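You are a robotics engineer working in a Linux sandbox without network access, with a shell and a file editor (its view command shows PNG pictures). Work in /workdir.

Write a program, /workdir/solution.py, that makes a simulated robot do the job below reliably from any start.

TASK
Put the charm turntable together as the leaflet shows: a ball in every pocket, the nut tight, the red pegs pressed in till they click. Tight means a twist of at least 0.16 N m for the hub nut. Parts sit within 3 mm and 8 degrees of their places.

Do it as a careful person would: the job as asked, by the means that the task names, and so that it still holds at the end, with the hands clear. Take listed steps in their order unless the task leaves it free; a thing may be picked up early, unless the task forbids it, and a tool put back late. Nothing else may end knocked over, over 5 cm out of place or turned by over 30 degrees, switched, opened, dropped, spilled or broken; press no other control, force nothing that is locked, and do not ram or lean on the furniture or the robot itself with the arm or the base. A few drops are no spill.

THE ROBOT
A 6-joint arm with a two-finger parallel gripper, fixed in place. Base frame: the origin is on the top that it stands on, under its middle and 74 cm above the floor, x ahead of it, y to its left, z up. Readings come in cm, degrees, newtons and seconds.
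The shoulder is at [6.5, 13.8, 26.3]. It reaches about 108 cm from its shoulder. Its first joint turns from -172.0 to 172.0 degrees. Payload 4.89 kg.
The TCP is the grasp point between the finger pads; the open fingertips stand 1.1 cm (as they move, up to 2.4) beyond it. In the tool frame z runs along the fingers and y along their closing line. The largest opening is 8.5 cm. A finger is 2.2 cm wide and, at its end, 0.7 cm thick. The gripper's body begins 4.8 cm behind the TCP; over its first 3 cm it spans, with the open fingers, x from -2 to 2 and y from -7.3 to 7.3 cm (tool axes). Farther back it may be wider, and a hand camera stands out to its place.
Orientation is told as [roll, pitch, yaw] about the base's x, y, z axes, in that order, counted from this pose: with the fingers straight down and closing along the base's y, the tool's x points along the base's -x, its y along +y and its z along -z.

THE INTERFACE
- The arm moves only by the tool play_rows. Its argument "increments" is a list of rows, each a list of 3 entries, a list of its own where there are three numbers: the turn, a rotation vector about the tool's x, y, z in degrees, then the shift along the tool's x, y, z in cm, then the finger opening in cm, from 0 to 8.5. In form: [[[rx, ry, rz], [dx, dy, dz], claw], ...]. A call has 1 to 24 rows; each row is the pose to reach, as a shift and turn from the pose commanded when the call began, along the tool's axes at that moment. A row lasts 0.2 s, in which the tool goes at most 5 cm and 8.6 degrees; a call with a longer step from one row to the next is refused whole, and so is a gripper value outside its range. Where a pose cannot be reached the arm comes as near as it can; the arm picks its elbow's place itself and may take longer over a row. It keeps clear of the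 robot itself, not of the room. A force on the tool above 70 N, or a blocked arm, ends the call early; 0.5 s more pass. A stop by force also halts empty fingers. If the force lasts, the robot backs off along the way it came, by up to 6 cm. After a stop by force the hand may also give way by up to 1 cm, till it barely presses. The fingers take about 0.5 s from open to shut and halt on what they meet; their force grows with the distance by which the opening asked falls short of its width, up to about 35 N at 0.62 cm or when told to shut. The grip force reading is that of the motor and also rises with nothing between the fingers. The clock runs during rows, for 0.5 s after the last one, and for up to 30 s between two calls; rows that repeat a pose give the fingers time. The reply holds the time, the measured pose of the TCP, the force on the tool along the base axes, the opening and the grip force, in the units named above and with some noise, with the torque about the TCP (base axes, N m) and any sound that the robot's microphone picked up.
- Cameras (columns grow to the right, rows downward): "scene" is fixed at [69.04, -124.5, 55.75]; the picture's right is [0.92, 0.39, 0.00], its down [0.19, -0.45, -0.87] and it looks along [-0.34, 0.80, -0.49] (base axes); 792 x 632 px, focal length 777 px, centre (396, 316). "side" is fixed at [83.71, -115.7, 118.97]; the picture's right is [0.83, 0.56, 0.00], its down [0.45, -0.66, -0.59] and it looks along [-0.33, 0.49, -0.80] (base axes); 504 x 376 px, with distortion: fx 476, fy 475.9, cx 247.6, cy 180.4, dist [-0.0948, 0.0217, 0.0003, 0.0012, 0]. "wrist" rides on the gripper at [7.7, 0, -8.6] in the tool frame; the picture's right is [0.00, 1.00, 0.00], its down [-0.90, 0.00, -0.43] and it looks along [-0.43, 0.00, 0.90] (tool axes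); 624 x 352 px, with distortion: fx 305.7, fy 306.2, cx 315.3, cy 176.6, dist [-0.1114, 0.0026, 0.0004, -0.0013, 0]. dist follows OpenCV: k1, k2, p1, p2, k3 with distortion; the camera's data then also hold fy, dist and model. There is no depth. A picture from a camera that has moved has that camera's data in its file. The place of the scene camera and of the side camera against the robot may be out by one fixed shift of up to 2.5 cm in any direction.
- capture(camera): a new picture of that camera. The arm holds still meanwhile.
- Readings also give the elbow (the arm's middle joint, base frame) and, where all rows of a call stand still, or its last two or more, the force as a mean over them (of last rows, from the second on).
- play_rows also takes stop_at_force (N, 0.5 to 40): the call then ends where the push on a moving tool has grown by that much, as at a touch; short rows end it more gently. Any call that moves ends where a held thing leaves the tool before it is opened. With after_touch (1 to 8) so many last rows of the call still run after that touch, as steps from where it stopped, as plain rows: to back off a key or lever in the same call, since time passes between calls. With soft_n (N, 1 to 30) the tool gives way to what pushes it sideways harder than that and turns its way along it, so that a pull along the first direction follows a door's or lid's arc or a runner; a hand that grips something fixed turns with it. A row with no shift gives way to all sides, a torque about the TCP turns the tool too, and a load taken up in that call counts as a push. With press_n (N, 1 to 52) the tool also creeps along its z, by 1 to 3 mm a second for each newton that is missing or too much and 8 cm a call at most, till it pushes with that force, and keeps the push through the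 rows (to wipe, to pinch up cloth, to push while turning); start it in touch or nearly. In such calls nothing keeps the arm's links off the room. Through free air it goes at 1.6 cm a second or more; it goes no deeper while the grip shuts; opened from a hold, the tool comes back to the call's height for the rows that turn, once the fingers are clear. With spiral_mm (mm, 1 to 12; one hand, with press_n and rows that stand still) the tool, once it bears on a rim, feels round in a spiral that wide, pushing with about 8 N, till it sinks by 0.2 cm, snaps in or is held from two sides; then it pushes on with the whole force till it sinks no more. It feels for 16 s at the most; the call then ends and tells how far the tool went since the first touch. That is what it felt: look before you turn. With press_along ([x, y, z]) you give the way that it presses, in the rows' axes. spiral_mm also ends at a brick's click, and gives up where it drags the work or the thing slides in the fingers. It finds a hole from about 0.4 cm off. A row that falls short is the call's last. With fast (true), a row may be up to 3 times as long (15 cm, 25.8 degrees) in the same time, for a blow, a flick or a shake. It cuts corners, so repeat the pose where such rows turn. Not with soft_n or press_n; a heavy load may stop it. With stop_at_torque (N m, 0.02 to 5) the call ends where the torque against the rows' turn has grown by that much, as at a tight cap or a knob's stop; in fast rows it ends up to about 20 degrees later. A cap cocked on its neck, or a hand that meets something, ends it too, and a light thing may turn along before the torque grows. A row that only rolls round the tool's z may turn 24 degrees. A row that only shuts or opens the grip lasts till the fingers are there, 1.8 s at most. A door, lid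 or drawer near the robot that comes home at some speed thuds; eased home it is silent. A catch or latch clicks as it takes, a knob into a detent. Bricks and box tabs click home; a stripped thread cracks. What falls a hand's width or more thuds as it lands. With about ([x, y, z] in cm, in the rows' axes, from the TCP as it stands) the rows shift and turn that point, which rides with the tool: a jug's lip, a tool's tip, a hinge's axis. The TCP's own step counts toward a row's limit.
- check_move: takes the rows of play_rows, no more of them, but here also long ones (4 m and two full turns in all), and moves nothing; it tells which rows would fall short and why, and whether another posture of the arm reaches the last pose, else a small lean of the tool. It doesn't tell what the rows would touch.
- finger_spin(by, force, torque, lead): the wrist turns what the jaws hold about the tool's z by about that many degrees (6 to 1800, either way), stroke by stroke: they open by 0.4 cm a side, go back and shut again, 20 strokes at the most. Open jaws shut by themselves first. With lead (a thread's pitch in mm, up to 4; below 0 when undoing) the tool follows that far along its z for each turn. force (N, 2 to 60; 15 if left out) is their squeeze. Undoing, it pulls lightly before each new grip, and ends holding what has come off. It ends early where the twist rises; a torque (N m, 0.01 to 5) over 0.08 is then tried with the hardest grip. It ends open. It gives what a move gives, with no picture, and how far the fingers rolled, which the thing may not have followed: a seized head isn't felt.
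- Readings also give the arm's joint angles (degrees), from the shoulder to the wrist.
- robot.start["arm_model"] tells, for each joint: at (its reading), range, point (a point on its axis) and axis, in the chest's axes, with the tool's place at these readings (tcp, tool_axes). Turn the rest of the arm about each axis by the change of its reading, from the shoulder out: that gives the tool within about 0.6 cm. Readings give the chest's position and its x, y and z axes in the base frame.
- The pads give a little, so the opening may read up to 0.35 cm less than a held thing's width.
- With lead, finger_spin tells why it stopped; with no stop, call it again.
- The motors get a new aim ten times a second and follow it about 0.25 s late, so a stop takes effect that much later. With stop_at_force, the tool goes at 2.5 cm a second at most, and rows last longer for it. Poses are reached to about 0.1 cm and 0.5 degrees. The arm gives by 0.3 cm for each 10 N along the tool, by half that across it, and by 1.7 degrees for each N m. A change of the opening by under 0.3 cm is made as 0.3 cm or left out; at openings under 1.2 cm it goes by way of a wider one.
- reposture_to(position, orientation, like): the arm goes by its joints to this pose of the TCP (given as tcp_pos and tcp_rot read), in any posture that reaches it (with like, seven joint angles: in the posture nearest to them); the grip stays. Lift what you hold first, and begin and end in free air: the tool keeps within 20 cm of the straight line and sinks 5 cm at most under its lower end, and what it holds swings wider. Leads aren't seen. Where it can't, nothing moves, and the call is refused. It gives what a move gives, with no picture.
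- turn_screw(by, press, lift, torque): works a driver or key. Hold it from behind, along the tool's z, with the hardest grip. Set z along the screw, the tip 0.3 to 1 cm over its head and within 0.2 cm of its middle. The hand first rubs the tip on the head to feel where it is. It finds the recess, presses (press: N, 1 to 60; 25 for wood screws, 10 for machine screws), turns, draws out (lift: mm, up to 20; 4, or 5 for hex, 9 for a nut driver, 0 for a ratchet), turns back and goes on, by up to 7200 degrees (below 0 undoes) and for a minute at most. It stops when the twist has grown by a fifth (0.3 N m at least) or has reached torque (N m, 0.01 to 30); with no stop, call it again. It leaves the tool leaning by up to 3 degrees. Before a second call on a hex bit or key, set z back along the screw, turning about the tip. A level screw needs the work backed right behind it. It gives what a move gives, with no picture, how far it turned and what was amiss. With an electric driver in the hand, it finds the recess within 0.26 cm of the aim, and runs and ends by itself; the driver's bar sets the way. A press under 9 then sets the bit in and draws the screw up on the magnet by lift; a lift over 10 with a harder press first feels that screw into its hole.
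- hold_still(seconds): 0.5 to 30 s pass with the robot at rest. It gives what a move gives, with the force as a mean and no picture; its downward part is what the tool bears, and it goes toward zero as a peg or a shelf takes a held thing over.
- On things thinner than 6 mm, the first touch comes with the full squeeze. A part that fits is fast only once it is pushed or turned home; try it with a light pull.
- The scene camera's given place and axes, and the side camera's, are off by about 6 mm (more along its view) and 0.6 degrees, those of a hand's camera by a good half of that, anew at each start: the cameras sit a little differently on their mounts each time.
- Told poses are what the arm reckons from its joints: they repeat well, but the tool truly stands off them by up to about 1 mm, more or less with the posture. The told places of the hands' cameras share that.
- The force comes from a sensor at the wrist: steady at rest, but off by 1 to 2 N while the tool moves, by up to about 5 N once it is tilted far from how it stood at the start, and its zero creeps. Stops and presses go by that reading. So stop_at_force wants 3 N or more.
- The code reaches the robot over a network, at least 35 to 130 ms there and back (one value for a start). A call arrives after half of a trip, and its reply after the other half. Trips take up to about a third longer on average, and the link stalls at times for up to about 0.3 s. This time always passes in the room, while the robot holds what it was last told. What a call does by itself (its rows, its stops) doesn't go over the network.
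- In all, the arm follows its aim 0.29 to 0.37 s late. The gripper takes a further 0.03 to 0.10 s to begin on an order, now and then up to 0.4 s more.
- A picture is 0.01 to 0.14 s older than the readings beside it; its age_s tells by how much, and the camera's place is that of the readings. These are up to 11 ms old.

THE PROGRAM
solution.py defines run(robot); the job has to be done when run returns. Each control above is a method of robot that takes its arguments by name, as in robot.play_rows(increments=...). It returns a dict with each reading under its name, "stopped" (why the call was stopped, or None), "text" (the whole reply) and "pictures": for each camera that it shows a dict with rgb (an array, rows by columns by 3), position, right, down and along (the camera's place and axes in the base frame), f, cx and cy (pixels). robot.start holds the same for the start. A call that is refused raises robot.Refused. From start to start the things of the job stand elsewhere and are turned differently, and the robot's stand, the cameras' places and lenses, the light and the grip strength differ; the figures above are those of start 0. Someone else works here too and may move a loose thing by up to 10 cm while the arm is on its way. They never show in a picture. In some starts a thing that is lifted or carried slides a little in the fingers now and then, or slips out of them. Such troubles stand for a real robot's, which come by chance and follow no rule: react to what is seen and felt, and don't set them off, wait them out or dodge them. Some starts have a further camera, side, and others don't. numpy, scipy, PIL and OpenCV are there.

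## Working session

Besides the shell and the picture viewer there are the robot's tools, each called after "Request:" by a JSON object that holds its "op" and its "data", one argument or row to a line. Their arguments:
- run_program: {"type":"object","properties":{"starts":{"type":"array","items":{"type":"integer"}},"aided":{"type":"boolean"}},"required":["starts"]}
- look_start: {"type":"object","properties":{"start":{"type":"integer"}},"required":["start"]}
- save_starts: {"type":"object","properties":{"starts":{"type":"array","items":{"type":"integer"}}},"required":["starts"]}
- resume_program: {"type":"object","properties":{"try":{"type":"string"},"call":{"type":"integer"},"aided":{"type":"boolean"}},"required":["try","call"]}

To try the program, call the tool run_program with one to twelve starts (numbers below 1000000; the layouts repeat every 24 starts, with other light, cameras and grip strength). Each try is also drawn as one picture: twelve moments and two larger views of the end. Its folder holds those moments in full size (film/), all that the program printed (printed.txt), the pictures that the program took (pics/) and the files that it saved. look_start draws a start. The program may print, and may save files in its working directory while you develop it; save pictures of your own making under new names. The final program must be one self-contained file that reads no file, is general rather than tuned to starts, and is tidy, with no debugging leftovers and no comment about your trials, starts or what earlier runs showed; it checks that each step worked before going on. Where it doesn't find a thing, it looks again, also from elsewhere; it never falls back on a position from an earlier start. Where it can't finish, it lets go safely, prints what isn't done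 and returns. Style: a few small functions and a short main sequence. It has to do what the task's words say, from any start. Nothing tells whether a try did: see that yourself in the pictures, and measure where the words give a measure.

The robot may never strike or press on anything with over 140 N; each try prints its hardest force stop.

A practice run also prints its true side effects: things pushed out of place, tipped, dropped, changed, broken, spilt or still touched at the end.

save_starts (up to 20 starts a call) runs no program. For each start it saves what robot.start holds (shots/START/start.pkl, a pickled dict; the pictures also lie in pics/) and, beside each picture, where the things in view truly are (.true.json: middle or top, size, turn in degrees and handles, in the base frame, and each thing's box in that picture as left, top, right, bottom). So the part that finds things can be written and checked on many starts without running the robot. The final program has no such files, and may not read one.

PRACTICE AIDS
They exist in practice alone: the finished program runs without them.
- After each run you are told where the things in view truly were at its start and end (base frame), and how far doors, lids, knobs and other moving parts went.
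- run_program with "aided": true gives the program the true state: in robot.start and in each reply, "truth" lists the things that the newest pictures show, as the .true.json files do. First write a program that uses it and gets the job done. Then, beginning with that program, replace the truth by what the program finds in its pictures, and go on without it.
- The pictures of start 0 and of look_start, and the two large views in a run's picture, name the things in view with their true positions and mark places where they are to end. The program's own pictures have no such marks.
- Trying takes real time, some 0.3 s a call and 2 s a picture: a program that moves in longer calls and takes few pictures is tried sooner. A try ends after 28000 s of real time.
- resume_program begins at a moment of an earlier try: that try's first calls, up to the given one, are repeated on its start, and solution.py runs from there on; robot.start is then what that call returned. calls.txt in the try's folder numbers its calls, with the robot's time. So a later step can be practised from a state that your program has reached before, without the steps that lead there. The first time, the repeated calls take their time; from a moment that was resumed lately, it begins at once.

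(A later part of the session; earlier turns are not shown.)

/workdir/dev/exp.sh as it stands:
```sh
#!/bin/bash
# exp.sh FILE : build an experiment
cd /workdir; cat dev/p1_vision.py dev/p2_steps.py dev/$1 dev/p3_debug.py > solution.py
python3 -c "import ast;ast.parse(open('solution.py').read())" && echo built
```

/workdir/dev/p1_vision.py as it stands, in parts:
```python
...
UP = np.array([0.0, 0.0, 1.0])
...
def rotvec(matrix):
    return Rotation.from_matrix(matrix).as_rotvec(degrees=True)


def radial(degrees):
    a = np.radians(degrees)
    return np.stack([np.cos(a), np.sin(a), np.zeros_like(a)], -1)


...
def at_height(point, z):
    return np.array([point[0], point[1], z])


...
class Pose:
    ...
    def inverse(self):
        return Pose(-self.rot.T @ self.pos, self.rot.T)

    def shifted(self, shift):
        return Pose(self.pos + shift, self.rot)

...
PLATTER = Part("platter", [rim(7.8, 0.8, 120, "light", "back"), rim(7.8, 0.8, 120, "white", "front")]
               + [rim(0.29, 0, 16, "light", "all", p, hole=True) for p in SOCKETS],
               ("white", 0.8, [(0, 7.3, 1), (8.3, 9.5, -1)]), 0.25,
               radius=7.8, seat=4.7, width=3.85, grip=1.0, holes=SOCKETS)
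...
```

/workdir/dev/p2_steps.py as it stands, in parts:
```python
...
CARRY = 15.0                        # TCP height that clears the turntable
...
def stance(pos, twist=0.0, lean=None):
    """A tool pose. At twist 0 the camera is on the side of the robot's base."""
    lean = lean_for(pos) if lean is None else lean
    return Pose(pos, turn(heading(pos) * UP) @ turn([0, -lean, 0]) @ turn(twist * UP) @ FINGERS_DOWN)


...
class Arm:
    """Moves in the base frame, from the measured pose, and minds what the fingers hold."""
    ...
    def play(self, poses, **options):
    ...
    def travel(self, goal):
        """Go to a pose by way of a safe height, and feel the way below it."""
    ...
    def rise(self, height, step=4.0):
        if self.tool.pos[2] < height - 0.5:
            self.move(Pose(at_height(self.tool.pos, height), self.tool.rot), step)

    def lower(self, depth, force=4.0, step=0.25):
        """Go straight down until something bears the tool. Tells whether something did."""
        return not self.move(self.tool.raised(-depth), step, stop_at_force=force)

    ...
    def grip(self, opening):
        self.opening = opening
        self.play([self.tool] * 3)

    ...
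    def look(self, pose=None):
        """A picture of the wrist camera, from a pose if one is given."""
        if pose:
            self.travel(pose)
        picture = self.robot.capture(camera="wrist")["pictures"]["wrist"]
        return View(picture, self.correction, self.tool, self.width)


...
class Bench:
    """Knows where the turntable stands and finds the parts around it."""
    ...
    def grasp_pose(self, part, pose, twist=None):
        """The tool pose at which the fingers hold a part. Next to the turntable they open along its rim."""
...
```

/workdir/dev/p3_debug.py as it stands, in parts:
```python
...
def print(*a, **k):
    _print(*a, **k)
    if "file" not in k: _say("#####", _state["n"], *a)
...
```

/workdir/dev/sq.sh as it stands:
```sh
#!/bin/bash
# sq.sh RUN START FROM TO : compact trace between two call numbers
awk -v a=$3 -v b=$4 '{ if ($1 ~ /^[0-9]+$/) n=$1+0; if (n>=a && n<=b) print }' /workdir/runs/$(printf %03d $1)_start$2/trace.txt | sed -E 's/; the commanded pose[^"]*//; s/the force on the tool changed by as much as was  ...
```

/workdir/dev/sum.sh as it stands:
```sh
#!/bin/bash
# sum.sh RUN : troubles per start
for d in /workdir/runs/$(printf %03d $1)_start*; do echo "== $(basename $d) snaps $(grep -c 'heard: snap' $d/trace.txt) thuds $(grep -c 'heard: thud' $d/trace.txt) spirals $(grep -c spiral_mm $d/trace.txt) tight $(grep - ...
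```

Request:
{"op": "run_program", "data": {
  "starts": [16,17,18,19,20,21,22,23],
  "aided": true
}}

```text
start 16: the program ran to its end; ended at 951 s after 489 calls; force stops 0; side effects: none; picture: runs/036_start16/film.png
truly, at the start (base frame, cm): turntable foot middle [25.7, -48.9, 4.6], turned 76.0 degrees; race ring middle [22.3, -68.6, 1.2], turned 98.0 degrees; ball cage middle [42.8, -59.3, 0.8], turned 89.0 degrees; steel ball middle [42.9, -30.5, 1.9], turned 101.0 degrees; steel ball middle [42.1, -26.3, 1.9], turned 101.0 degrees; steel ball middle [41.3, -22.2, 1.9], turned 101.0 degrees; steel ball middle [40.5, -18.1, 1.9], turned 101.0 degrees; steel ball middle [38.7, -31.2, 1.9], turned 101.0 degrees; steel ball middle [38.0, -27.1, 1.9], turned 101.0 degrees; steel ball middle [37.2, -23.0, 1.9], turned 101.0 degrees; steel ball middle [36.4, -18.9, 1.9], turned 101.0 degrees; turntable platter middle [22.1, -22.4, 1.3], turned 79.0 degrees; brass washer middle [23.7, -80.7, 2.3], turned 79.0 degrees; hub nut middle [44.7, -41.6, 0.9], turned 112.0 degrees; charm peg middle [44.8, -84.7, 2.9], turned 79.0 degrees; charm peg middle [39.9, -83.7, 2.9], turned 79.0 degrees
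truly, at the end (base frame, cm): turntable foot middle [25.7, -48.9, 4.6], turned 76.0 degrees; race ring middle [25.7, -48.9, 2.9], turned 103.0 degrees; ball cage middle [25.7, -49.0, 3.9], turned 74.0 degrees; steel ball middle [23.6, -45.1, 3.9], turned 71.0 degrees; steel ball middle [21.6, -47.8, 3.9], turned 107.0 degrees; steel ball middle [24.5, -53.2, 3.9], turned 68.0 degrees; steel ball middle [27.9, -52.8, 3.9], turned 67.0 degrees; steel ball middle [29.6, -46.9, 3.9], turned 35.0 degrees; steel ball middle [27.0, -44.8, 3.9], turned 78.0 degrees; steel ball middle [21.9, -51.1, 3.9], turned 34.0 degrees; steel ball middle [29.9, -50.2, 3.9], turned 115.0 degrees; turntable platter middle [25.7, -48.9, 6.0], turned 78.0 degrees; brass washer middle [25.7, -48.9, 7.5], turned 75.0 degrees; hub nut middle [25.7, -48.9, 8.7], turned 167.0 degrees; charm peg middle [21.0, -51.9, 7.0], turned 31.0 degrees; charm peg middle [30.4, -45.8, 7.0], turned 36.0 degrees
race ring: the race ring is not in the fingers

start 17: the program ran to its end; ended at 1122 s after 619 calls; force stops 0; side effects: none; picture: runs/036_start17/film.png
truly, at the start (base frame, cm): turntable foot middle [30.0, -50.7, 4.6], turned 89.0 degrees; race ring middle [13.0, -63.6, 1.2], turned 105.0 degrees; ball cage middle [30.3, -67.0, 0.8], turned 102.0 degrees; steel ball middle [45.5, -31.0, 1.9], turned 97.0 degrees; steel ball middle [45.0, -26.9, 1.9], turned 97.0 degrees; steel ball middle [44.5, -22.7, 1.9], turned 97.0 degrees; steel ball middle [44.0, -18.5, 1.9], turned 97.0 degrees; steel ball middle [41.3, -31.5, 1.9], turned 97.0 degrees; steel ball middle [40.8, -27.4, 1.9], turned 97.0 degrees; steel ball middle [40.3, -23.2, 1.9], turned 97.0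 degrees; steel ball middle [39.8, -19.0, 1.9], turned 97.0 degrees; turntable platter middle [24.2, -24.4, 1.3], turned 61.0 degrees; brass washer middle [22.6, -78.9, 2.3], turned 62.0 degrees; hub nut middle [44.9, -47.8, 0.9], turned 56.0 degrees; charm peg middle [41.6, -88.8, 2.9], turned 62.0 degrees; charm peg middle [37.2, -86.5, 2.9], turned 62.0 degrees
truly, at the end (base frame, cm): turntable foot middle [30.0, -50.7, 4.6], turned 89.0 degrees; race ring middle [29.9, -50.7, 2.9], turned 123.0 degrees; ball cage middle [29.9, -50.8, 3.9], turned 104.0 degrees; steel ball middle [28.8, -46.4, 3.9], turned 70.0 degrees; steel ball middle [25.7, -51.8, 3.9], turned 8.0 degrees; steel ball middle [31.0, -55.0, 3.9], turned 66.0 degrees; steel ball middle [33.7, -53.0, 3.9], turned 84.0 degrees; steel ball middle [34.2, -49.7, 3.9], turned 140.0 degrees; steel ball middle [32.2, -46.9, 3.9], turned 59.0 degrees; steel ball middle [27.7, -54.6, 3.9], turned 46.0 degrees; steel ball middle [26.1, -48.5, 3.9], turned 90.0 degrees; turntable platter middle [17.3, -20.2, 1.3], turned 62.0 degrees; brass washer middle [22.6, -78.9, 2.3], turned 62.0 degrees; hub nut middle [44.9, -47.8, 0.9], turned 56.0 degrees; charm peg middle [41.6, -88.8, 2.9], turned 62.0 degrees; charm peg middle [37.2, -86.5, 2.9], turned 62.0 degrees
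platter: the arm did not get through
platter: the arm did not get through
platter: the arm did not get through
platter: the arm did not get through
platter: the arm did not get through
platter: the arm did not get through
platter: the arm did not get through
platter: the arm did not get through
platter: the arm did not get through
platter: the arm did not get through
Not done: platter, washer, hub nut, peg

start 18: the program ran to its end; ended at 1360 s after 668 calls; force stops 0; side effects: none; picture: runs/036_start18/film.png
truly, at the start (base frame, cm): turntable foot middle [23.9, -49.1, 4.6], turned 79.0 degrees; race ring middle [19.6, -66.3, 1.2], turned 92.0 degrees; ball cage middle [40.5, -68.0, 0.8], turned 111.0 degrees; steel ball middle [40.5, -31.4, 1.9], turned 69.0 degrees; steel ball middle [42.0, -27.5, 1.9], turned 69.0 degrees; steel ball middle [43.5, -23.6, 1.9], turned 69.0 degrees; steel ball middle [45.0, -19.6, 1.9], turned 69.0 degrees; steel ball middle [36.6, -29.9, 1.9], turned 69.0 degrees; steel ball middle [38.1, -26.0, 1.9], turned 69.0 degrees; steel ball middle [39.6, -22.0, 1.9], turned 69.0 degrees; steel ball middle [41.1, -18.1, 1.9], turned 69.0 degrees; turntable platter middle [23.5, -22.7, 1.3], turned 97.0 degrees; brass washer middle [6.4, -81.7, 2.3], turned 92.0 degrees; hub nut middle [40.9, -55.2, 0.9], turned 58.0 degrees; charm peg middle [27.9, -80.8, 2.9], turned 92.0 degrees; charm peg middle [22.9, -81.0, 2.9], turned 92.0 degrees
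truly, at the end (base frame, cm): turntable foot middle [32.9, -45.8, 4.6], turned 79.0 degrees; race ring middle [32.8, -45.8, 2.9], turned 70.0 degrees; ball cage middle [32.9, -45.8, 3.9], turned 110.0 degrees; steel ball middle [34.7, -41.8, 3.9], turned 37.0 degrees; steel ball middle [28.7, -47.2, 3.9], turned -8.0 degrees; steel ball middle [31.4, -41.7, 3.9], turned 71.0 degrees; steel ball middle [34.3, -49.9, 3.9], turned 38.0 degrees; steel ball middle [28.8, -44.0, 3.9], turned 80.0 degrees; steel ball middle [37.0, -44.3, 3.9], turned -9.0 degrees; steel ball middle [31.0, -49.8, 3.9], turned 39.0 degrees; steel ball middle [36.8, -47.7, 3.9], turned 66.0 degrees; turntable platter middle [32.8, -45.8, 6.0], turned 101.0 degrees; brass washer middle [32.8, -45.8, 7.5], turned 118.0 degrees; hub nut middle [32.9, -45.8, 8.7], turned -69.0 degrees; charm peg middle [36.0, -41.1, 7.0], turned 77.0 degrees; charm peg middle [37.5, -48.9, 7.0], turned -123.0 degrees
foot: the turntable could not be measured
foot: the turntable could not be measured
race ring: the race ring is not in the fingers
race ring: the fingers did not get down to the race ring
peg: the peg is not in the fingers
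peg: the peg is not in the fingers

start 19: the program ran to its end; ended at 935 s after 469 calls; force stops 0; side effects: none; picture: runs/036_start19/film.png
truly, at the start (base frame, cm): turntable foot middle [27.1, -49.2, 4.6], turned 100.0 degrees; race ring middle [19.4, -68.4, 1.2], turned 85.0 degrees; ball cage middle [37.7, -68.0, 0.8], turned 106.0 degrees; steel ball middle [41.0, -30.4, 1.9], turned 103.0 degrees; steel ball middle [40.0, -26.3, 1.9], turned 103.0 degrees; steel ball middle [39.1, -22.2, 1.9], turned 103.0 degrees; steel ball middle [38.2, -18.1, 1.9], turned 103.0 degrees; steel ball middle [36.9, -31.3, 1.9], turned 103.0 degrees; steel ball middle [35.9, -27.2, 1.9], turned 103.0 degrees; steel ball middle [35.0, -23.1, 1.9], turned 103.0 degrees; steel ball middle [34.1, -19.0, 1.9], turned 103.0 degrees; turntable platter middle [20.4, -26.0, 1.3], turned 92.0 degrees; brass washer middle [23.1, -79.7, 2.3], turned 71.0 degrees; hub nut middle [42.4, -40.5, 0.9], turned 118.0 degrees; charm peg middle [43.4, -86.8, 2.9], turned 71.0 degrees; charm peg middle [38.7, -85.2, 2.9], turned 71.0 degrees
truly, at the end (base frame, cm): turntable foot middle [27.1, -49.2, 4.6], turned 100.0 degrees; race ring middle [27.1, -49.3, 2.9], turned 97.0 degrees; ball cage middle [27.2, -49.3, 3.9], turned 100.0 degrees; steel ball middle [26.4, -45.0, 3.9], turned 81.0 degrees; steel ball middle [28.0, -53.6, 3.9], turned 73.0 degrees; steel ball middle [23.6, -46.8, 3.9], turned 125.0 degrees; steel ball middle [22.8, -50.1, 3.9], turned 21.0 degrees; turntable platter middle [27.1, -49.2, 6.0], turned 101.0 degrees; brass washer middle [27.1, -49.2, 7.5], turned 79.0 degrees; hub nut middle [27.1, -49.2, 8.7], turned 174.0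 degrees; charm peg middle [30.2, -44.5, 7.0], turned 49.0 degrees; charm peg middle [31.8, -52.4, 7.0], turned 92.0 degrees; charm peg middle [22.5, -46.1, 7.0], turned 90.0 degrees; charm peg middle [24.0, -53.9, 7.0], turned 54.0 degrees; ring rest middle [19.3, -68.4, 0.5], turned 85.0 degrees; turntable leaflet middle [-4.1, -49.1, 13.3], turned 79.0 degrees

start 20: the program ran to its end; ended at 923 s after 464 calls; force stops 0; side effects: none; picture: runs/036_start20/film.png
truly, at the start (base frame, cm): turntable foot middle [24.2, -46.9, 4.6], turned 86.0 degrees; race ring middle [19.7, -64.1, 1.2], turned 97.0 degrees; ball cage middle [41.2, -69.1, 0.8], turned 85.0 degrees; steel ball middle [41.4, -33.0, 1.9], turned 76.0 degrees; steel ball middle [42.4, -29.0, 1.9], turned 76.0 degrees; steel ball middle [43.5, -24.9, 1.9], turned 76.0 degrees; steel ball middle [44.5, -20.8, 1.9], turned 76.0 degrees; steel ball middle [37.3, -32.0, 1.9], turned 76.0 degrees; steel ball middle [38.4, -27.9, 1.9], turned 76.0 degrees; steel ball middle [39.4, -23.8, 1.9], turned 76.0 degrees; steel ball middle [40.5, -19.8, 1.9], turned 76.0 degrees; turntable platter middle [20.5, -25.5, 1.3], turned 83.0 degrees; brass washer middle [16.3, -83.0, 2.3], turned 90.0 degrees; hub nut middle [38.9, -52.7, 0.9], turned 114.0 degrees; charm peg middle [37.8, -83.2, 2.9], turned 90.0 degrees; charm peg middle [32.8, -83.2, 2.9], turned 90.0 degrees
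truly, at the end (base frame, cm): turntable foot middle [24.2, -46.9, 4.6], turned 86.0 degrees; race ring middle [24.1, -46.9, 2.9], turned 104.0 degrees; ball cage middle [24.3, -46.9, 3.9], turned 75.0 degrees; steel ball middle [28.1, -44.7, 3.9], turned 23.0 degrees; steel ball middle [22.1, -43.1, 3.9], turned 47.0 degrees; steel ball middle [23.1, -51.2, 3.9], turned 40.0 degrees; steel ball middle [28.5, -48.0, 3.9], turned 84.0 degrees; steel ball middle [25.4, -42.7, 3.9], turned 61.0 degrees; steel ball middle [20.0, -45.8, 3.9], turned 95.0 degrees; steel ball middle [20.5, -49.1, 3.9], turned 9.0 degrees; steel ball middle [26.5, -50.7, 3.9], turned 45.0 degrees; turntable platter middle [24.2, -46.9, 6.0], turned 89.0 degrees; brass washer middle [24.2, -46.9, 7.5], turned 101.0 degrees; hub nut middle [24.2, -46.9, 8.7], turned -56.0 degrees; charm peg middle [28.2, -43.0, 7.0], turned 58.0 degrees; charm peg middle [20.3, -42.9, 7.0], turned 99.0 degrees

start 21: the program ran to its end; ended at 981 s after 479 calls; force stops 0; side effects: none; picture: runs/036_start21/film.png
truly, at the start (base frame, cm): turntable foot middle [23.5, -48.3, 4.6], turned 127.0 degrees; race ring middle [21.8, -66.7, 1.2], turned 97.0 degrees; ball cage middle [41.9, -65.0, 0.8], turned 84.0 degrees; steel ball middle [42.6, -32.3, 1.9], turned 74.0 degrees; steel ball middle [43.7, -28.3, 1.9], turned 74.0 degrees; steel ball middle [44.9, -24.2, 1.9], turned 74.0 degrees; steel ball middle [46.1, -20.2, 1.9], turned 74.0 degrees; steel ball middle [38.5, -31.1, 1.9], turned 74.0 degrees; steel ball middle [39.7, -27.1, 1.9], turned 74.0 degrees; steel ball middle [40.9, -23.1, 1.9], turned 74.0 degrees; steel ball middle [42.0, -19.0, 1.9], turned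 74.0 degrees; turntable platter middle [21.6, -22.6, 1.3], turned 115.0 degrees; brass washer middle [25.0, -82.1, 2.3], turned 86.0 degrees; hub nut middle [37.3, -51.3, 0.9], turned 104.0 degrees; charm peg middle [46.5, -83.6, 2.9], turned 86.0 degrees; charm peg middle [41.5, -83.2, 2.9], turned 86.0 degrees
truly, at the end (base frame, cm): turntable foot middle [23.5, -48.3, 4.6], turned 127.0 degrees; race ring middle [23.5, -48.3, 2.9], turned 103.0 degrees; ball cage middle [23.6, -48.3, 3.9], turned 71.0 degrees; steel ball middle [19.4, -46.8, 3.9], turned 91.0 degrees; steel ball middle [22.2, -52.4, 3.9], turned 44.0 degrees; steel ball middle [19.7, -50.2, 3.9], turned -6.0 degrees; steel ball middle [27.7, -49.7, 3.9], turned 73.0 degrees; steel ball middle [24.9, -44.1, 3.9], turned 39.0 degrees; steel ball middle [27.5, -46.3, 3.9], turned 3.0 degrees; steel ball middle [21.6, -44.3, 3.9], turned 39.0 degrees; steel ball middle [25.5, -52.2, 3.9], turned 37.0 degrees; turntable platter middle [23.5, -48.2, 6.0], turned 115.0 degrees; brass washer middle [23.5, -48.2, 7.5], turned 84.0 degrees; hub nut middle [23.5, -48.3, 8.7], turned -71.0 degrees; charm peg middle [18.2, -46.3, 7.0], turned 112.0 degrees; charm peg middle [25.4, -43.0, 7.0], turned 67.0 degrees

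start 22: the program ran to its end; ended at 926 s after 481 calls; force stops 0; side effects: none; picture: runs/036_start22/film.png
truly, at the start (base frame, cm): turntable foot middle [25.5, -49.0, 4.6], turned 81.0 degrees; race ring middle [15.7, -67.6, 1.2], turned 86.0 degrees; ball cage middle [35.8, -66.7, 0.8], turned 98.0 degrees; steel ball middle [44.8, -31.4, 1.9], turned 100.0 degrees; steel ball middle [44.1, -27.3, 1.9], turned 100.0 degrees; steel ball middle [43.4, -23.1, 1.9], turned 100.0 degrees; steel ball middle [42.6, -19.0, 1.9], turned 100.0 degrees; steel ball middle [40.7, -32.1, 1.9], turned 100.0 degrees; steel ball middle [39.9, -28.0, 1.9], turned 100.0 degrees; steel ball middle [39.2, -23.8, 1.9], turned 100.0 degrees; steel ball middle [38.5, -19.7, 1.9], turned 100.0 degrees; turntable platter middle [22.3, -27.4, 1.3], turned 120.0 degrees; brass washer middle [10.4, -80.5, 2.3], turned 86.0 degrees; hub nut middle [42.5, -39.8, 0.9], turned 114.0 degrees; charm peg middle [31.8, -82.2, 2.9], turned 86.0 degrees; charm peg middle [26.8, -81.8, 2.9], turned 86.0 degrees
truly, at the end (base frame, cm): turntable foot middle [25.5, -49.0, 4.6], turned 81.0 degrees; race ring middle [25.4, -49.0, 2.9], turned 96.0 degrees; ball cage middle [25.5, -48.9, 3.9], turned 93.0 degrees; steel ball middle [28.4, -45.7, 3.9], turned 31.0 degrees; steel ball middle [25.8, -53.3, 3.9], turned 64.0 degrees; steel ball middle [28.8, -51.8, 3.9], turned 80.0 degrees; steel ball middle [29.8, -48.7, 3.9], turned 134.0 degrees; steel ball middle [25.2, -44.6, 3.9], turned 70.0 degrees; steel ball middle [22.2, -46.1, 3.9], turned 87.0 degrees; turntable platter middle [25.5, -49.0, 6.0], turned 124.0 degrees; brass washer middle [25.5,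 -49.0, 7.5], turned 104.0 degrees; hub nut middle [25.5, -49.0, 8.7], turned 175.0 degrees; charm peg middle [31.0, -50.0, 7.0], turned 129.0 degrees; charm peg middle [20.0, -47.9, 7.0], turned 133.0 degrees; charm peg middle [24.5, -54.5, 7.0], turned 93.0 degrees; charm peg middle [26.5, -43.5, 7.0], turned 100.0 degrees

start 23: the program ran to its end; ended at 959 s after 477 calls; force stops 0; side effects: none; picture: runs/036_start23/film.png
truly, at the start (base frame, cm): turntable foot middle [23.3, -44.9, 4.6], turned 88.0 degrees; race ring middle [16.3, -63.9, 1.2], turned 93.0 degrees; ball cage middle [32.3, -68.0, 0.8], turned 84.0 degrees; steel ball middle [45.7, -32.6, 1.9], turned 104.0 degrees; steel ball middle [44.6, -28.5, 1.9], turned 104.0 degrees; steel ball middle [43.6, -24.5, 1.9], turned 104.0 degrees; steel ball middle [42.5, -20.4, 1.9], turned 104.0 degrees; steel ball middle [41.6, -33.7, 1.9], turned 104.0 degrees; steel ball middle [40.6, -29.6, 1.9], turned 104.0 degrees; steel ball middle [39.5, -25.5, 1.9], turned 104.0 degrees; steel ball middle [38.5, -21.5, 1.9], turned 104.0 degrees; turntable platter middle [25.4, -23.0, 1.3], turned 84.0 degrees; brass washer middle [18.8, -79.7, 2.3], turned 81.0 degrees; hub nut middle [39.1, -48.4, 0.9], turned 64.0 degrees; charm peg middle [40.1, -82.9, 2.9], turned 81.0 degrees; charm peg middle [35.1, -82.1, 2.9], turned 81.0 degrees
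truly, at the end (base frame, cm): turntable foot middle [23.3, -44.9, 4.6], turned 88.0 degrees; race ring middle [23.2, -44.9, 2.9], turned 101.0 degrees; ball cage middle [23.3, -44.9, 3.9], turned 71.0 degrees; steel ball middle [19.5, -46.9, 3.9], turned 17.0 degrees; steel ball middle [22.0, -49.1, 3.9], turned 67.0 degrees; steel ball middle [27.3, -42.9, 3.9], turned 55.0 degrees; turntable platter middle [23.3, -44.9, 6.0], turned 72.0 degrees; brass washer middle [23.3, -44.9, 7.5], turned 73.0 degrees; hub nut middle [23.3, -44.9, 8.7], turned 121.0 degrees; charm peg middle [20.8, -39.9, 7.0], turned 72.0 degrees; charm peg middle [28.3, -42.3, 7.0], turned 32.0 degrees; charm peg middle [25.9, -49.9, 7.0], turned 85.0 degrees; charm peg middle [18.3, -47.4, 7.0], turned 38.0 degrees; turntable leaflet middle [-4.4, -46.4, 13.3], turned 91.0 degrees; ring rest middle [16.4, -63.9, 0.5], turned 93.0 degrees; ball block middle [42.1, -27.0, 0.7], turned 105.0 degrees
```

```bash
cd /workdir && dev/sum.sh 36; n=$(grep -m1 "#####" runs/036_start17/trace.txt | awk '{print $2}'); echo $n; W=260 X=NOTHING dev/sq.sh 36 17 $((n-22)) $((n+1))
```

```text
== 036_start16 snaps 4 thuds 0 spirals 2 tight 1 pegtries 4 surveys 1
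64 race ring: the race ring is not in the fingers
== 036_start17 snaps 0 thuds 0 spirals 0 tight 0 pegtries 0 surveys 10
281 platter: the arm did not get through
322 platter: the arm did not get through
359 platter: the arm did not get through
396 platter: the arm did not get through
433 platter: the arm did not get through
470 platter: the arm did not get through
507 platter: the arm did not get through
544 platter: the arm did not get through
581 platter: the arm did not get through
618 platter: the arm did not get through
618 Not done: platter, washer, hub nut, peg
== 036_start18 snaps 4 thuds 0 spirals 0 tight 1 pegtries 4 surveys 1
52 foot: the turntable could not be measured
60 foot: the turntable could not be measured
80 race ring: the race ring is not in the fingers
106 race ring: the fingers did not get down to the race ring
481 peg: the peg is not in the fingers
538 peg: the peg is not in the fingers
== 036_start19 snaps 4 thuds 0 spirals 1 tight 1 pegtries 4 surveys 1
== 036_start20 snaps 4 thuds 0 spirals 1 tight 1 pegtries 4 surveys 1
== 036_start21 snaps 4 thuds 0 spirals 0 tight 1 pegtries 4 surveys 1
== 036_start22 snaps 4 thuds 0 spirals 1 tight 1 pegtries 4 surveys 1
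== 036_start23 snaps 4 thuds 0 spirals 1 tight 1 pegtries 4 surveys 1
281
259 fit_ball>hole_near>holes>inspect>look>travel>rise>move 5  [43.71, -18.76, 15.01] [0.2, -0.2, -45.0] F [-0.3, -0.2, 0.1] w 1.6 28.5 
260 fit_ball>hole_near>holes>inspect>look>tm 18  [30.24, -52.66, 15.05] [-0.3, 0.0, -78.8] F [0.3, 0.2, 0.4] w 1.6 29.1 
261 PIC 64 fit_ball>hole_near>holes>inspect>look
     inspect ball cage [ 29.9  -50.74   3.11] tilt 1.6 [[29.9, -50.8, 3.9], [3.1, 4.6], 0)]
     fit holes ball cage [ 29.89 -50.71   3.08] tilt 0.1 share 1.00 moved [-0.    0.02 -0.02] [[29.9, -50.8, 3.9], [3.1, 4.6], 0)] 
     free 1
262 fit_ball>tm 5  [33.67, -52.92, 15.05] [0.3, -0.2, -56.1] F [-0.7, 0.0, 0.5] w 1.6 28.9 
263 fit_ball>tm 9 {'saf': 8} [33.73, -52.94, 7.42] [0.3, -0.2, -55.6] F [-0.1, -0.5, 0.7] w 1.6 29.3 
264 fit_ball>lower>move 9 {'saf': 3} [33.72, -52.91, 6.28] [0.2, -0.2, -55.6] F [-0.3, -0.2, 1.1] w 1.6 29.2 ["row 7: force"]
265 fit_ball>let_go>move 2  [33.71, -52.92, 6.38] [0.3, -0.2, -55.6] F [-0.5, -0.1, 0.6] w 1.6 29.0 
266 fit_ball>let_go>grip 3  [33.71, -52.92, 6.38] [0.3, -0.2, -55.6] F [-0.3, -0.3, 0.8] w 2.31 0.1 
267 fit_ball>let_go>rise>move 6  [33.72, -52.93, 15.06] [0.3, -0.2, -55.6] F [-0.2, 0.2, 0.2] w 2.31 0.0 
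268 fit_ball>holes>inspect>look>tm 5  [30.35, -52.73, 14.92] [0.0, 0.0, -78.7] F [0.2, 0.0, 0.1] w 2.31 0.1 
269 PIC 65 fit_ball>holes>inspect>look
     inspect ball cage [ 29.92 -50.73   3.13] tilt 1.4 [[29.9, -50.8, 3.9], [3.1, 4.6], 0)]
     fit holes ball cage [ 29.92 -50.72   3.1 ] tilt 0.0 share 1.00 moved [-0.    0.02 -0.  ] [[29.9, -50.8, 3.9], [3.1, 4.6], 0)] 
     free 0
270 fos>inspect>look>tm 3  [30.32, -52.64, 20.08] [0.0, 0.0, -78.6] F [0.3, -0.2, 0.2] w 2.31 0.1 
271 PIC 66 fos>inspect>look
     inspect platter None
272 fos>take>locate>cl>look>tm 10  [31.95, -23.0, 14.85] [-0.3, 0.0, -79.5] F [0.0, -0.7, 1.0] w 5.12 0.1 
273 PIC 67 fos>take>locate>cl>look
274 fos>take>locate>cl>look>tm 4  [24.1, -24.36, 15.0] [0.0, 0.0, -80.0] F [0.0, -0.5, 0.7] w 5.12 0.0 
275 fos>take>locate>cl>look>tm 9 {'saf': 8} [24.07, -24.46, 7.5] [0.1, -0.1, -79.6] F [-0.4, 0.0, 1.2] w 5.12 0.2 
276 PIC 68 fos>take>locate>cl>look
     measure platter None
277 fos>take>locate>cl>look>travel>rise>move 3  [24.07, -24.45, 14.95] [0.1, -0.2, -79.6] F [-0.1, -0.2, 0.4] w 5.12 0.0 
278 fos>take>locate>cl>look>tm 7  [25.22, -21.69, 15.01] [0.0, 20.2, -95.9] F [-0.9, -0.2, 0.3] w 5.12 0.0 
279 PIC 69 fos>take>locate>cl>look
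280 fos>take>locate>cl>look>tm 4  [17.21, -20.8, 14.98] [0.0, 19.8, -96.0] F [-0.2, -0.1, 0.5] w 5.12 0.0 
281 fos>take>locate>cl>look>tm 9 {'saf': 8} [17.23, -20.81, 12.78] [0.0, 19.9, -96.0] F [-0.5, -0.2, 0.7] w 5.12 0.0 ["out of reach, approached as far as the arm can: row 3 (row 3: the arm would meet the robot's body; short by 0.6 cm and 0.0 degrees)"]
##### 281 platter: the arm did not get through
282 recover>rise>move 3  [17.24, -20.82, 14.97] [0.0, 19.8, -96.0] F [-0.3, 0.3, 0.3] w 5.12 0.0 
```

View /workdir/runs/036_start17/film.png

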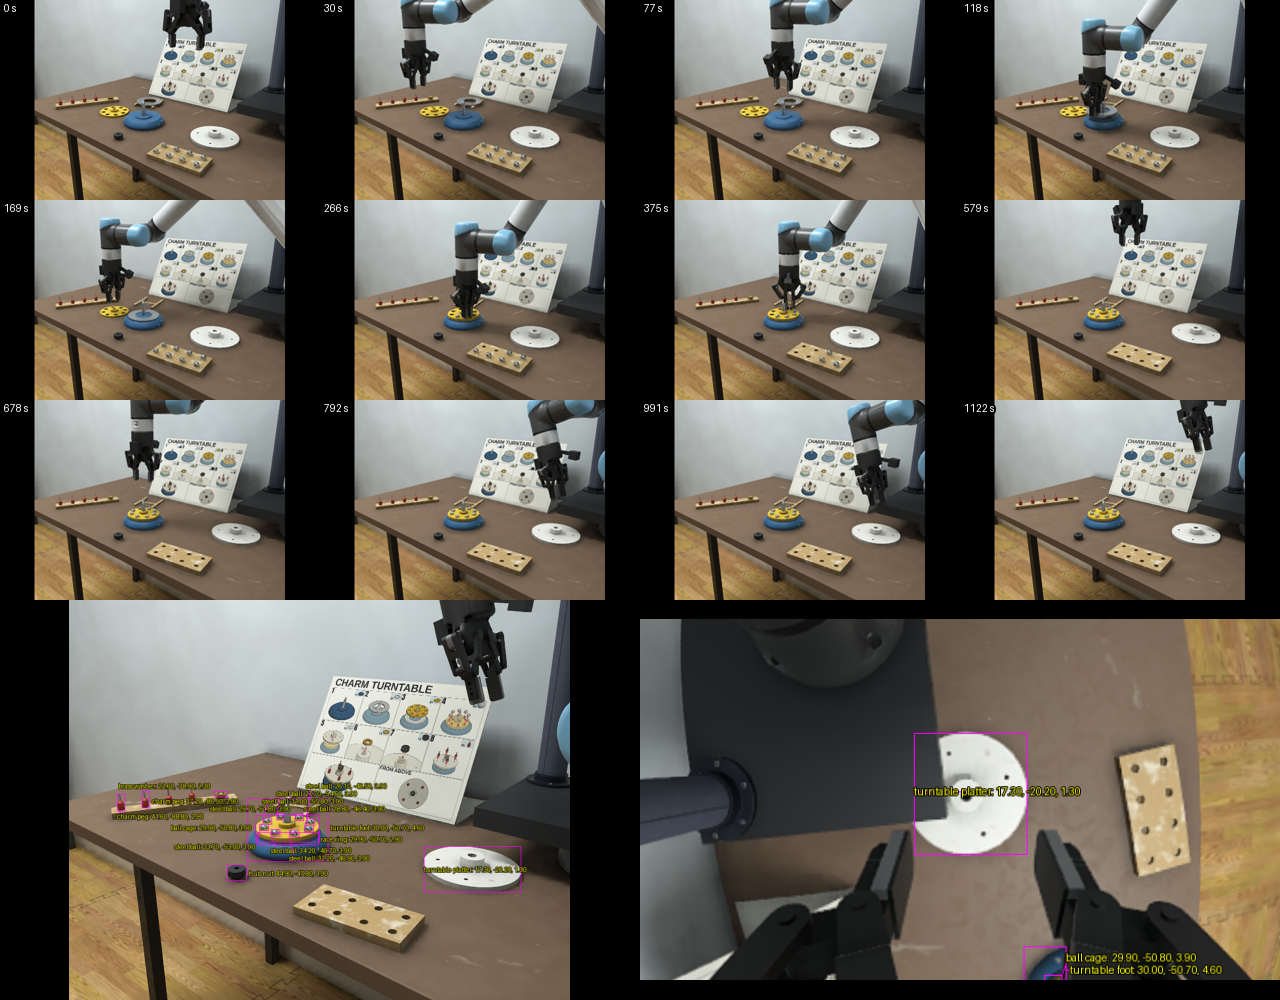

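```bash
cd /workdir && cat > dev/e4.py <<'E'

def run(robot):
    arm = Arm(robot); bench = Bench(arm); bench.axis = np.array([30.0, -50.7, 0])
    def ok(goal, opening):
        poses = [Pose(at_height(goal.pos, 22), goal.rot), Pose(at_height(goal.pos, 15), goal.rot), goal]
        steps = [arm.tool.inverse() @ pose for pose in poses]
        r = robot.check_move(increments=[[rotvec(s.rot).tolist(), s.pos.tolist(), opening] for s in steps])
        return r["text"]
    arm.opening = 5.15
    arm.travel(stance(np.array([25, -30, 22.0])))
    first = True
    for y in (-16, -20, -23, -26, -29):
        line = ""
        for x in (10, 13, 16, 18, 19, 20, 21, 22, 24):
            try:
                g = bench.grasp_pose(PLATTER, Pose(np.array([x, y, 0.0])))
            except Trouble:
                line += "  ?"; continue
            t = ok(g, 5.15)
            if first or (x, y) == (24, -29): print(t[:400]); first = False
            line += "  x" if "short" in t and "none" not in t else "  o"
        print(y, line)
    arm.opening = 0.0; arm.grip(0.0)
    for y in (-16, -20, -23, -26, -29):
        line = ""
        for x in (10, 13, 16, 18, 19, 20, 21, 22, 24):
            try:
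                g = stance(np.array([x, y, 3.2]))
            except Trouble:
                line += "  ?"; continue
            t = ok(g, 0.0)
            line += "  x" if "short" in t and "none" not in t else "  o"
        print(y, line)
    p = np.array([22.5, -23.5, 3.2])
    arm.travel(stance(p + 2 * UP))
    arm.look()
    arm.lower(3, 5)
    start = arm.tool
    arm.play([start.shifted(k * 0.4 * radial(-30)) for k in range(1, 21)], press_n=5, press_along=(-UP @ arm.tool.rot).tolist())
    arm.rise(CARRY)
    arm.look(stance(np.array([25, -30, 22.0])))
E
dev/exp.sh e4.py
```

```text
built
```

Request:
{"op": "resume_program", "data": {
  "try": "036_start17",
  "call": 282,
  "aided": true
}}

```text
start 17: the program ran to its end; ended at 545 s after 98 calls; force stops 0; side effects: none; picture: runs/037_start17/film.png
truly, at the start (base frame, cm): turntable foot middle [30.0, -50.7, 4.6], turned 89.0 degrees; race ring middle [13.0, -63.6, 1.2], turned 105.0 degrees; ball cage middle [30.3, -67.0, 0.8], turned 102.0 degrees; steel ball middle [45.5, -31.0, 1.9], turned 97.0 degrees; steel ball middle [45.0, -26.9, 1.9], turned 97.0 degrees; steel ball middle [44.5, -22.7, 1.9], turned 97.0 degrees; steel ball middle [44.0, -18.5, 1.9], turned 97.0 degrees; steel ball middle [41.3, -31.5, 1.9], turned 97.0 degrees; steel ball middle [40.8, -27.4, 1.9], turned 97.0 degrees; steel ball middle [40.3, -23.2, 1.9], turned 97.0 degrees; steel ball middle [39.8, -19.0, 1.9], turned 97.0 degrees; turntable platter middle [24.2, -24.4, 1.3], turned 61.0 degrees; brass washer middle [22.6, -78.9, 2.3], turned 62.0 degrees; hub nut middle [44.9, -47.8, 0.9], turned 56.0 degrees; charm peg middle [41.6, -88.8, 2.9], turned 62.0 degrees; charm peg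 middle [37.2, -86.5, 2.9], turned 62.0 degrees
truly, at the end (base frame, cm): turntable foot middle [30.0, -50.7, 4.6], turned 89.0 degrees; race ring middle [29.9, -50.7, 2.9], turned 123.0 degrees; ball cage middle [29.9, -50.8, 3.9], turned 104.0 degrees; steel ball middle [28.8, -46.4, 3.9], turned 70.0 degrees; steel ball middle [25.7, -51.8, 3.9], turned 8.0 degrees; steel ball middle [31.0, -55.0, 3.9], turned 66.0 degrees; steel ball middle [33.7, -53.0, 3.9], turned 84.0 degrees; steel ball middle [34.2, -49.7, 3.9], turned 140.0 degrees; steel ball middle [32.2, -46.9, 3.9], turned 59.0 degrees; steel ball middle [27.7, -54.6, 3.9], turned 46.0 degrees; steel ball middle [26.1, -48.5, 3.9], turned 90.0 degrees; turntable platter middle [23.7, -24.1, 1.3], turned 62.0 degrees; brass washer middle [22.6, -78.9, 2.3], turned 62.0 degrees; hub nut middle [44.9, -47.8, 0.9], turned 56.0 degrees; charm peg middle [41.6, -88.8, 2.9], turned 62.0 degrees; charm peg middle [37.2, -86.5, 2.9], turned 62.0 degrees
would fall short: row 1, 2, 3 (row 1: the arm would meet the robot's body; short by 2.8 cm and 8.0 degrees; no clear posture reaches the last pose from here)
-16   ?  x  x  x  x  x  x  o  o
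-20   x  x  x  x  x  x  x  o  o
-23   x  x  x  x  o  o  o  o  o
-26   x  o  o  o  o  o  o  o  o
every row is in reach
-29   x  o  o  o  o  o  o  o  o
-16   ?  x  x  x  x  x  x  o  o
-20   x  x  x  x  x  x  x  o  o
-23   x  x  o  o  o  o  o  o  o
-26   x  o  o  o  o  o  o  o  o
-29   x  o  o  o  o  o  o  o  o
```

```bash
cd /workdir && W=200 dev/sq.sh 36 18 44 112 | grep -vE "tm |rise|settle" | head -48
```

```text
     fit calibrate ball cage [ 40.49 -68.04   0.  ] tilt 0.1 share 0.96 moved [-0.07  0.13  0.  ] [[40.5, -68.0, 0.8], [0.0, 1.5], 0)] [-0.034 -0.085 -0.201  0.051  0.061 -0.404]
     fit measure_axis ball cage [ 40.   -66.84   3.47] tilt 0.0 share 0.08 moved [0.38 0.17 0.37] [[40.5, -68.0, 0.8], [0.0, 1.5], 0)] 
##### 52 foot: the turntable could not be measured
     fit measure_axis foot [ 23.57 -48.74   0.03] tilt 0.0 share 0.05 moved [-0.33  0.33  0.03] [[32.9, -45.9, 4.6], [0.0, 9.2], 0)] 
##### 60 foot: the turntable could not be measured
     fit measure_axis foot [ 32.88 -45.84  -0.03] tilt 0.0 share 0.98 moved [-0.07 -0.   -0.03] [[32.9, -45.9, 4.6], [0.0, 9.2], 0)] 
     inspect race ring None
     measure race ring [ 19.58 -66.24   0.9 ] tilt 0.0 [[19.6, -66.3, 1.2], [0.9, 1.4], 0)]
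77 fit_ring>take>grasp>reach>move 10 {'saf': 5} [23.85, -66.27, 3.4] [-0.1, 0.3, -89.8] F [-0.1, 0.3, 0.2] w 4.13 0.1 
78 fit_ring>take>grasp>grip 3  [23.85, -66.26, 3.41] [-0.1, 0.3, -89.7] F [-0.2, 0.4, 0.8] w 2.73 27.4 
79 fit_ring>take>lift>move 6  [23.85, -66.18, 5.42] [-0.1, 0.1, -89.8] F [0.1, 0.2, -2.7] w 2.73 26.9 
##### 80 race ring: the race ring is not in the fingers
     fit measure_axis foot [ 32.88 -45.82  -0.07] tilt 0.0 share 0.97 moved [-0.04  0.05 -0.07] [[32.9, -45.9, 4.6], [0.0, 9.2], 0)] 
     inspect race ring None
     measure race ring [ 21.89 -68.35   0.79] tilt 4.6 [[21.9, -68.4, 1.1], [0.4, 1.8], 5)]
     measure race ring [ 21.89 -68.36   0.81] tilt 4.8 [[21.9, -68.4, 1.1], [0.4, 1.8], 5)]
105 fit_ring>take>grasp>reach>move 13 {'saf': 5} [21.68, -63.86, 3.35] [-4.6, -0.5, 2.0] F [-0.5, 0.3, 1.5] w 4.13 0.0 ["row 13: force"]
106 fit_ring>take>grasp>reach>move 7  [21.63, -63.37, 8.87] [-4.7, -0.6, 2.0] F [0.4, 0.0, 0.1] w 4.13 0.1 
##### 106 race ring: the fingers did not get down to the race ring
```

```bash
cd /workdir && W=220 dev/sq.sh 37 17 92 99; grep -n "def \|^[A-Z]* = " dev/p2_steps.py | sed -n 1,30p
```

```text
92 tm 11 {'saf': 8} [22.52, -23.55, 5.24] [0.2, 4.1, -82.6] F [-0.6, 0.0, 1.4] w 0.0 28.7 
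94 lower>move 14 {'saf': 5} [22.53, -23.57, 3.27] [0.2, 4.0, -82.6] F [-0.1, -0.4, 1.6] w 0.0 28.5 ["row 11: force"]
95  20 {'press_n': 5} [29.34, -27.55, 3.28] [0.0, 3.9, -82.7] F [-2.6, 0.6, 3.8] w 0.0 27.3 
96 rise>move 4  [29.41, -27.58, 14.91] [0.1, 3.9, -82.7] F [-0.1, -0.2, -0.1] w 0.0 28.1 
97 look>tm 4  [24.98, -29.97, 21.97] [0.0, 0.0, -80.2] F [-0.1, 0.2, 0.0] w 0.0 28.4 
5:PIVOT = np.array([6.0, 0.0, 0.0])   # the first joint's axis
6:PLATE = ((-14, -21.6), (15.2, 13.5))  # corners of the robot's stand, which overhangs the bench
7:SIDESTEP = 13.4                     # the hand stands this far beside the plane of the arm
8:CARRY = 15.0                        # TCP height that clears the turntable
9:HIGH = 30.0                         # TCP height that clears the leaflet
10:HOVER = 4.0
11:HEMMED = 10.2                       # nearer to the axis than this, the platter is in an upright hand's way
12:THREAD = 8.55                       # height of the nut where its thread meets the stud's
13:PITCH = 1.25                        # mm, of the stud's thread
14:TORQUE = 0.24                       # N m, half as much again as the least that counts as tight
17:def wrapped(degrees):
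21:def heading(pos):
26:def lean_for(pos):
37:def stance(pos, twist=0.0, lean=None):
43:def unfold(pose):
51:def fold(q):
59:    def __init__(self, robot):
68:    def note(self, reply):
76:    def load_height(self):
79:    def play(self, poses, **options):
88:    def move(self, goal, step=4.0, **options):
102:    def settle(self, goal):
110:    def travel(self, goal):
122:    def rise(self, height, step=4.0):
126:    def lower(self, depth, force=4.0, step=0.25):
130:    def feel_in(self, force, reach):
134:    def screw(self, degrees):
141:    def grip(self, opening):
145:    def let_go(self, gap=1.3):
151:    def look(self, pose=None):
```

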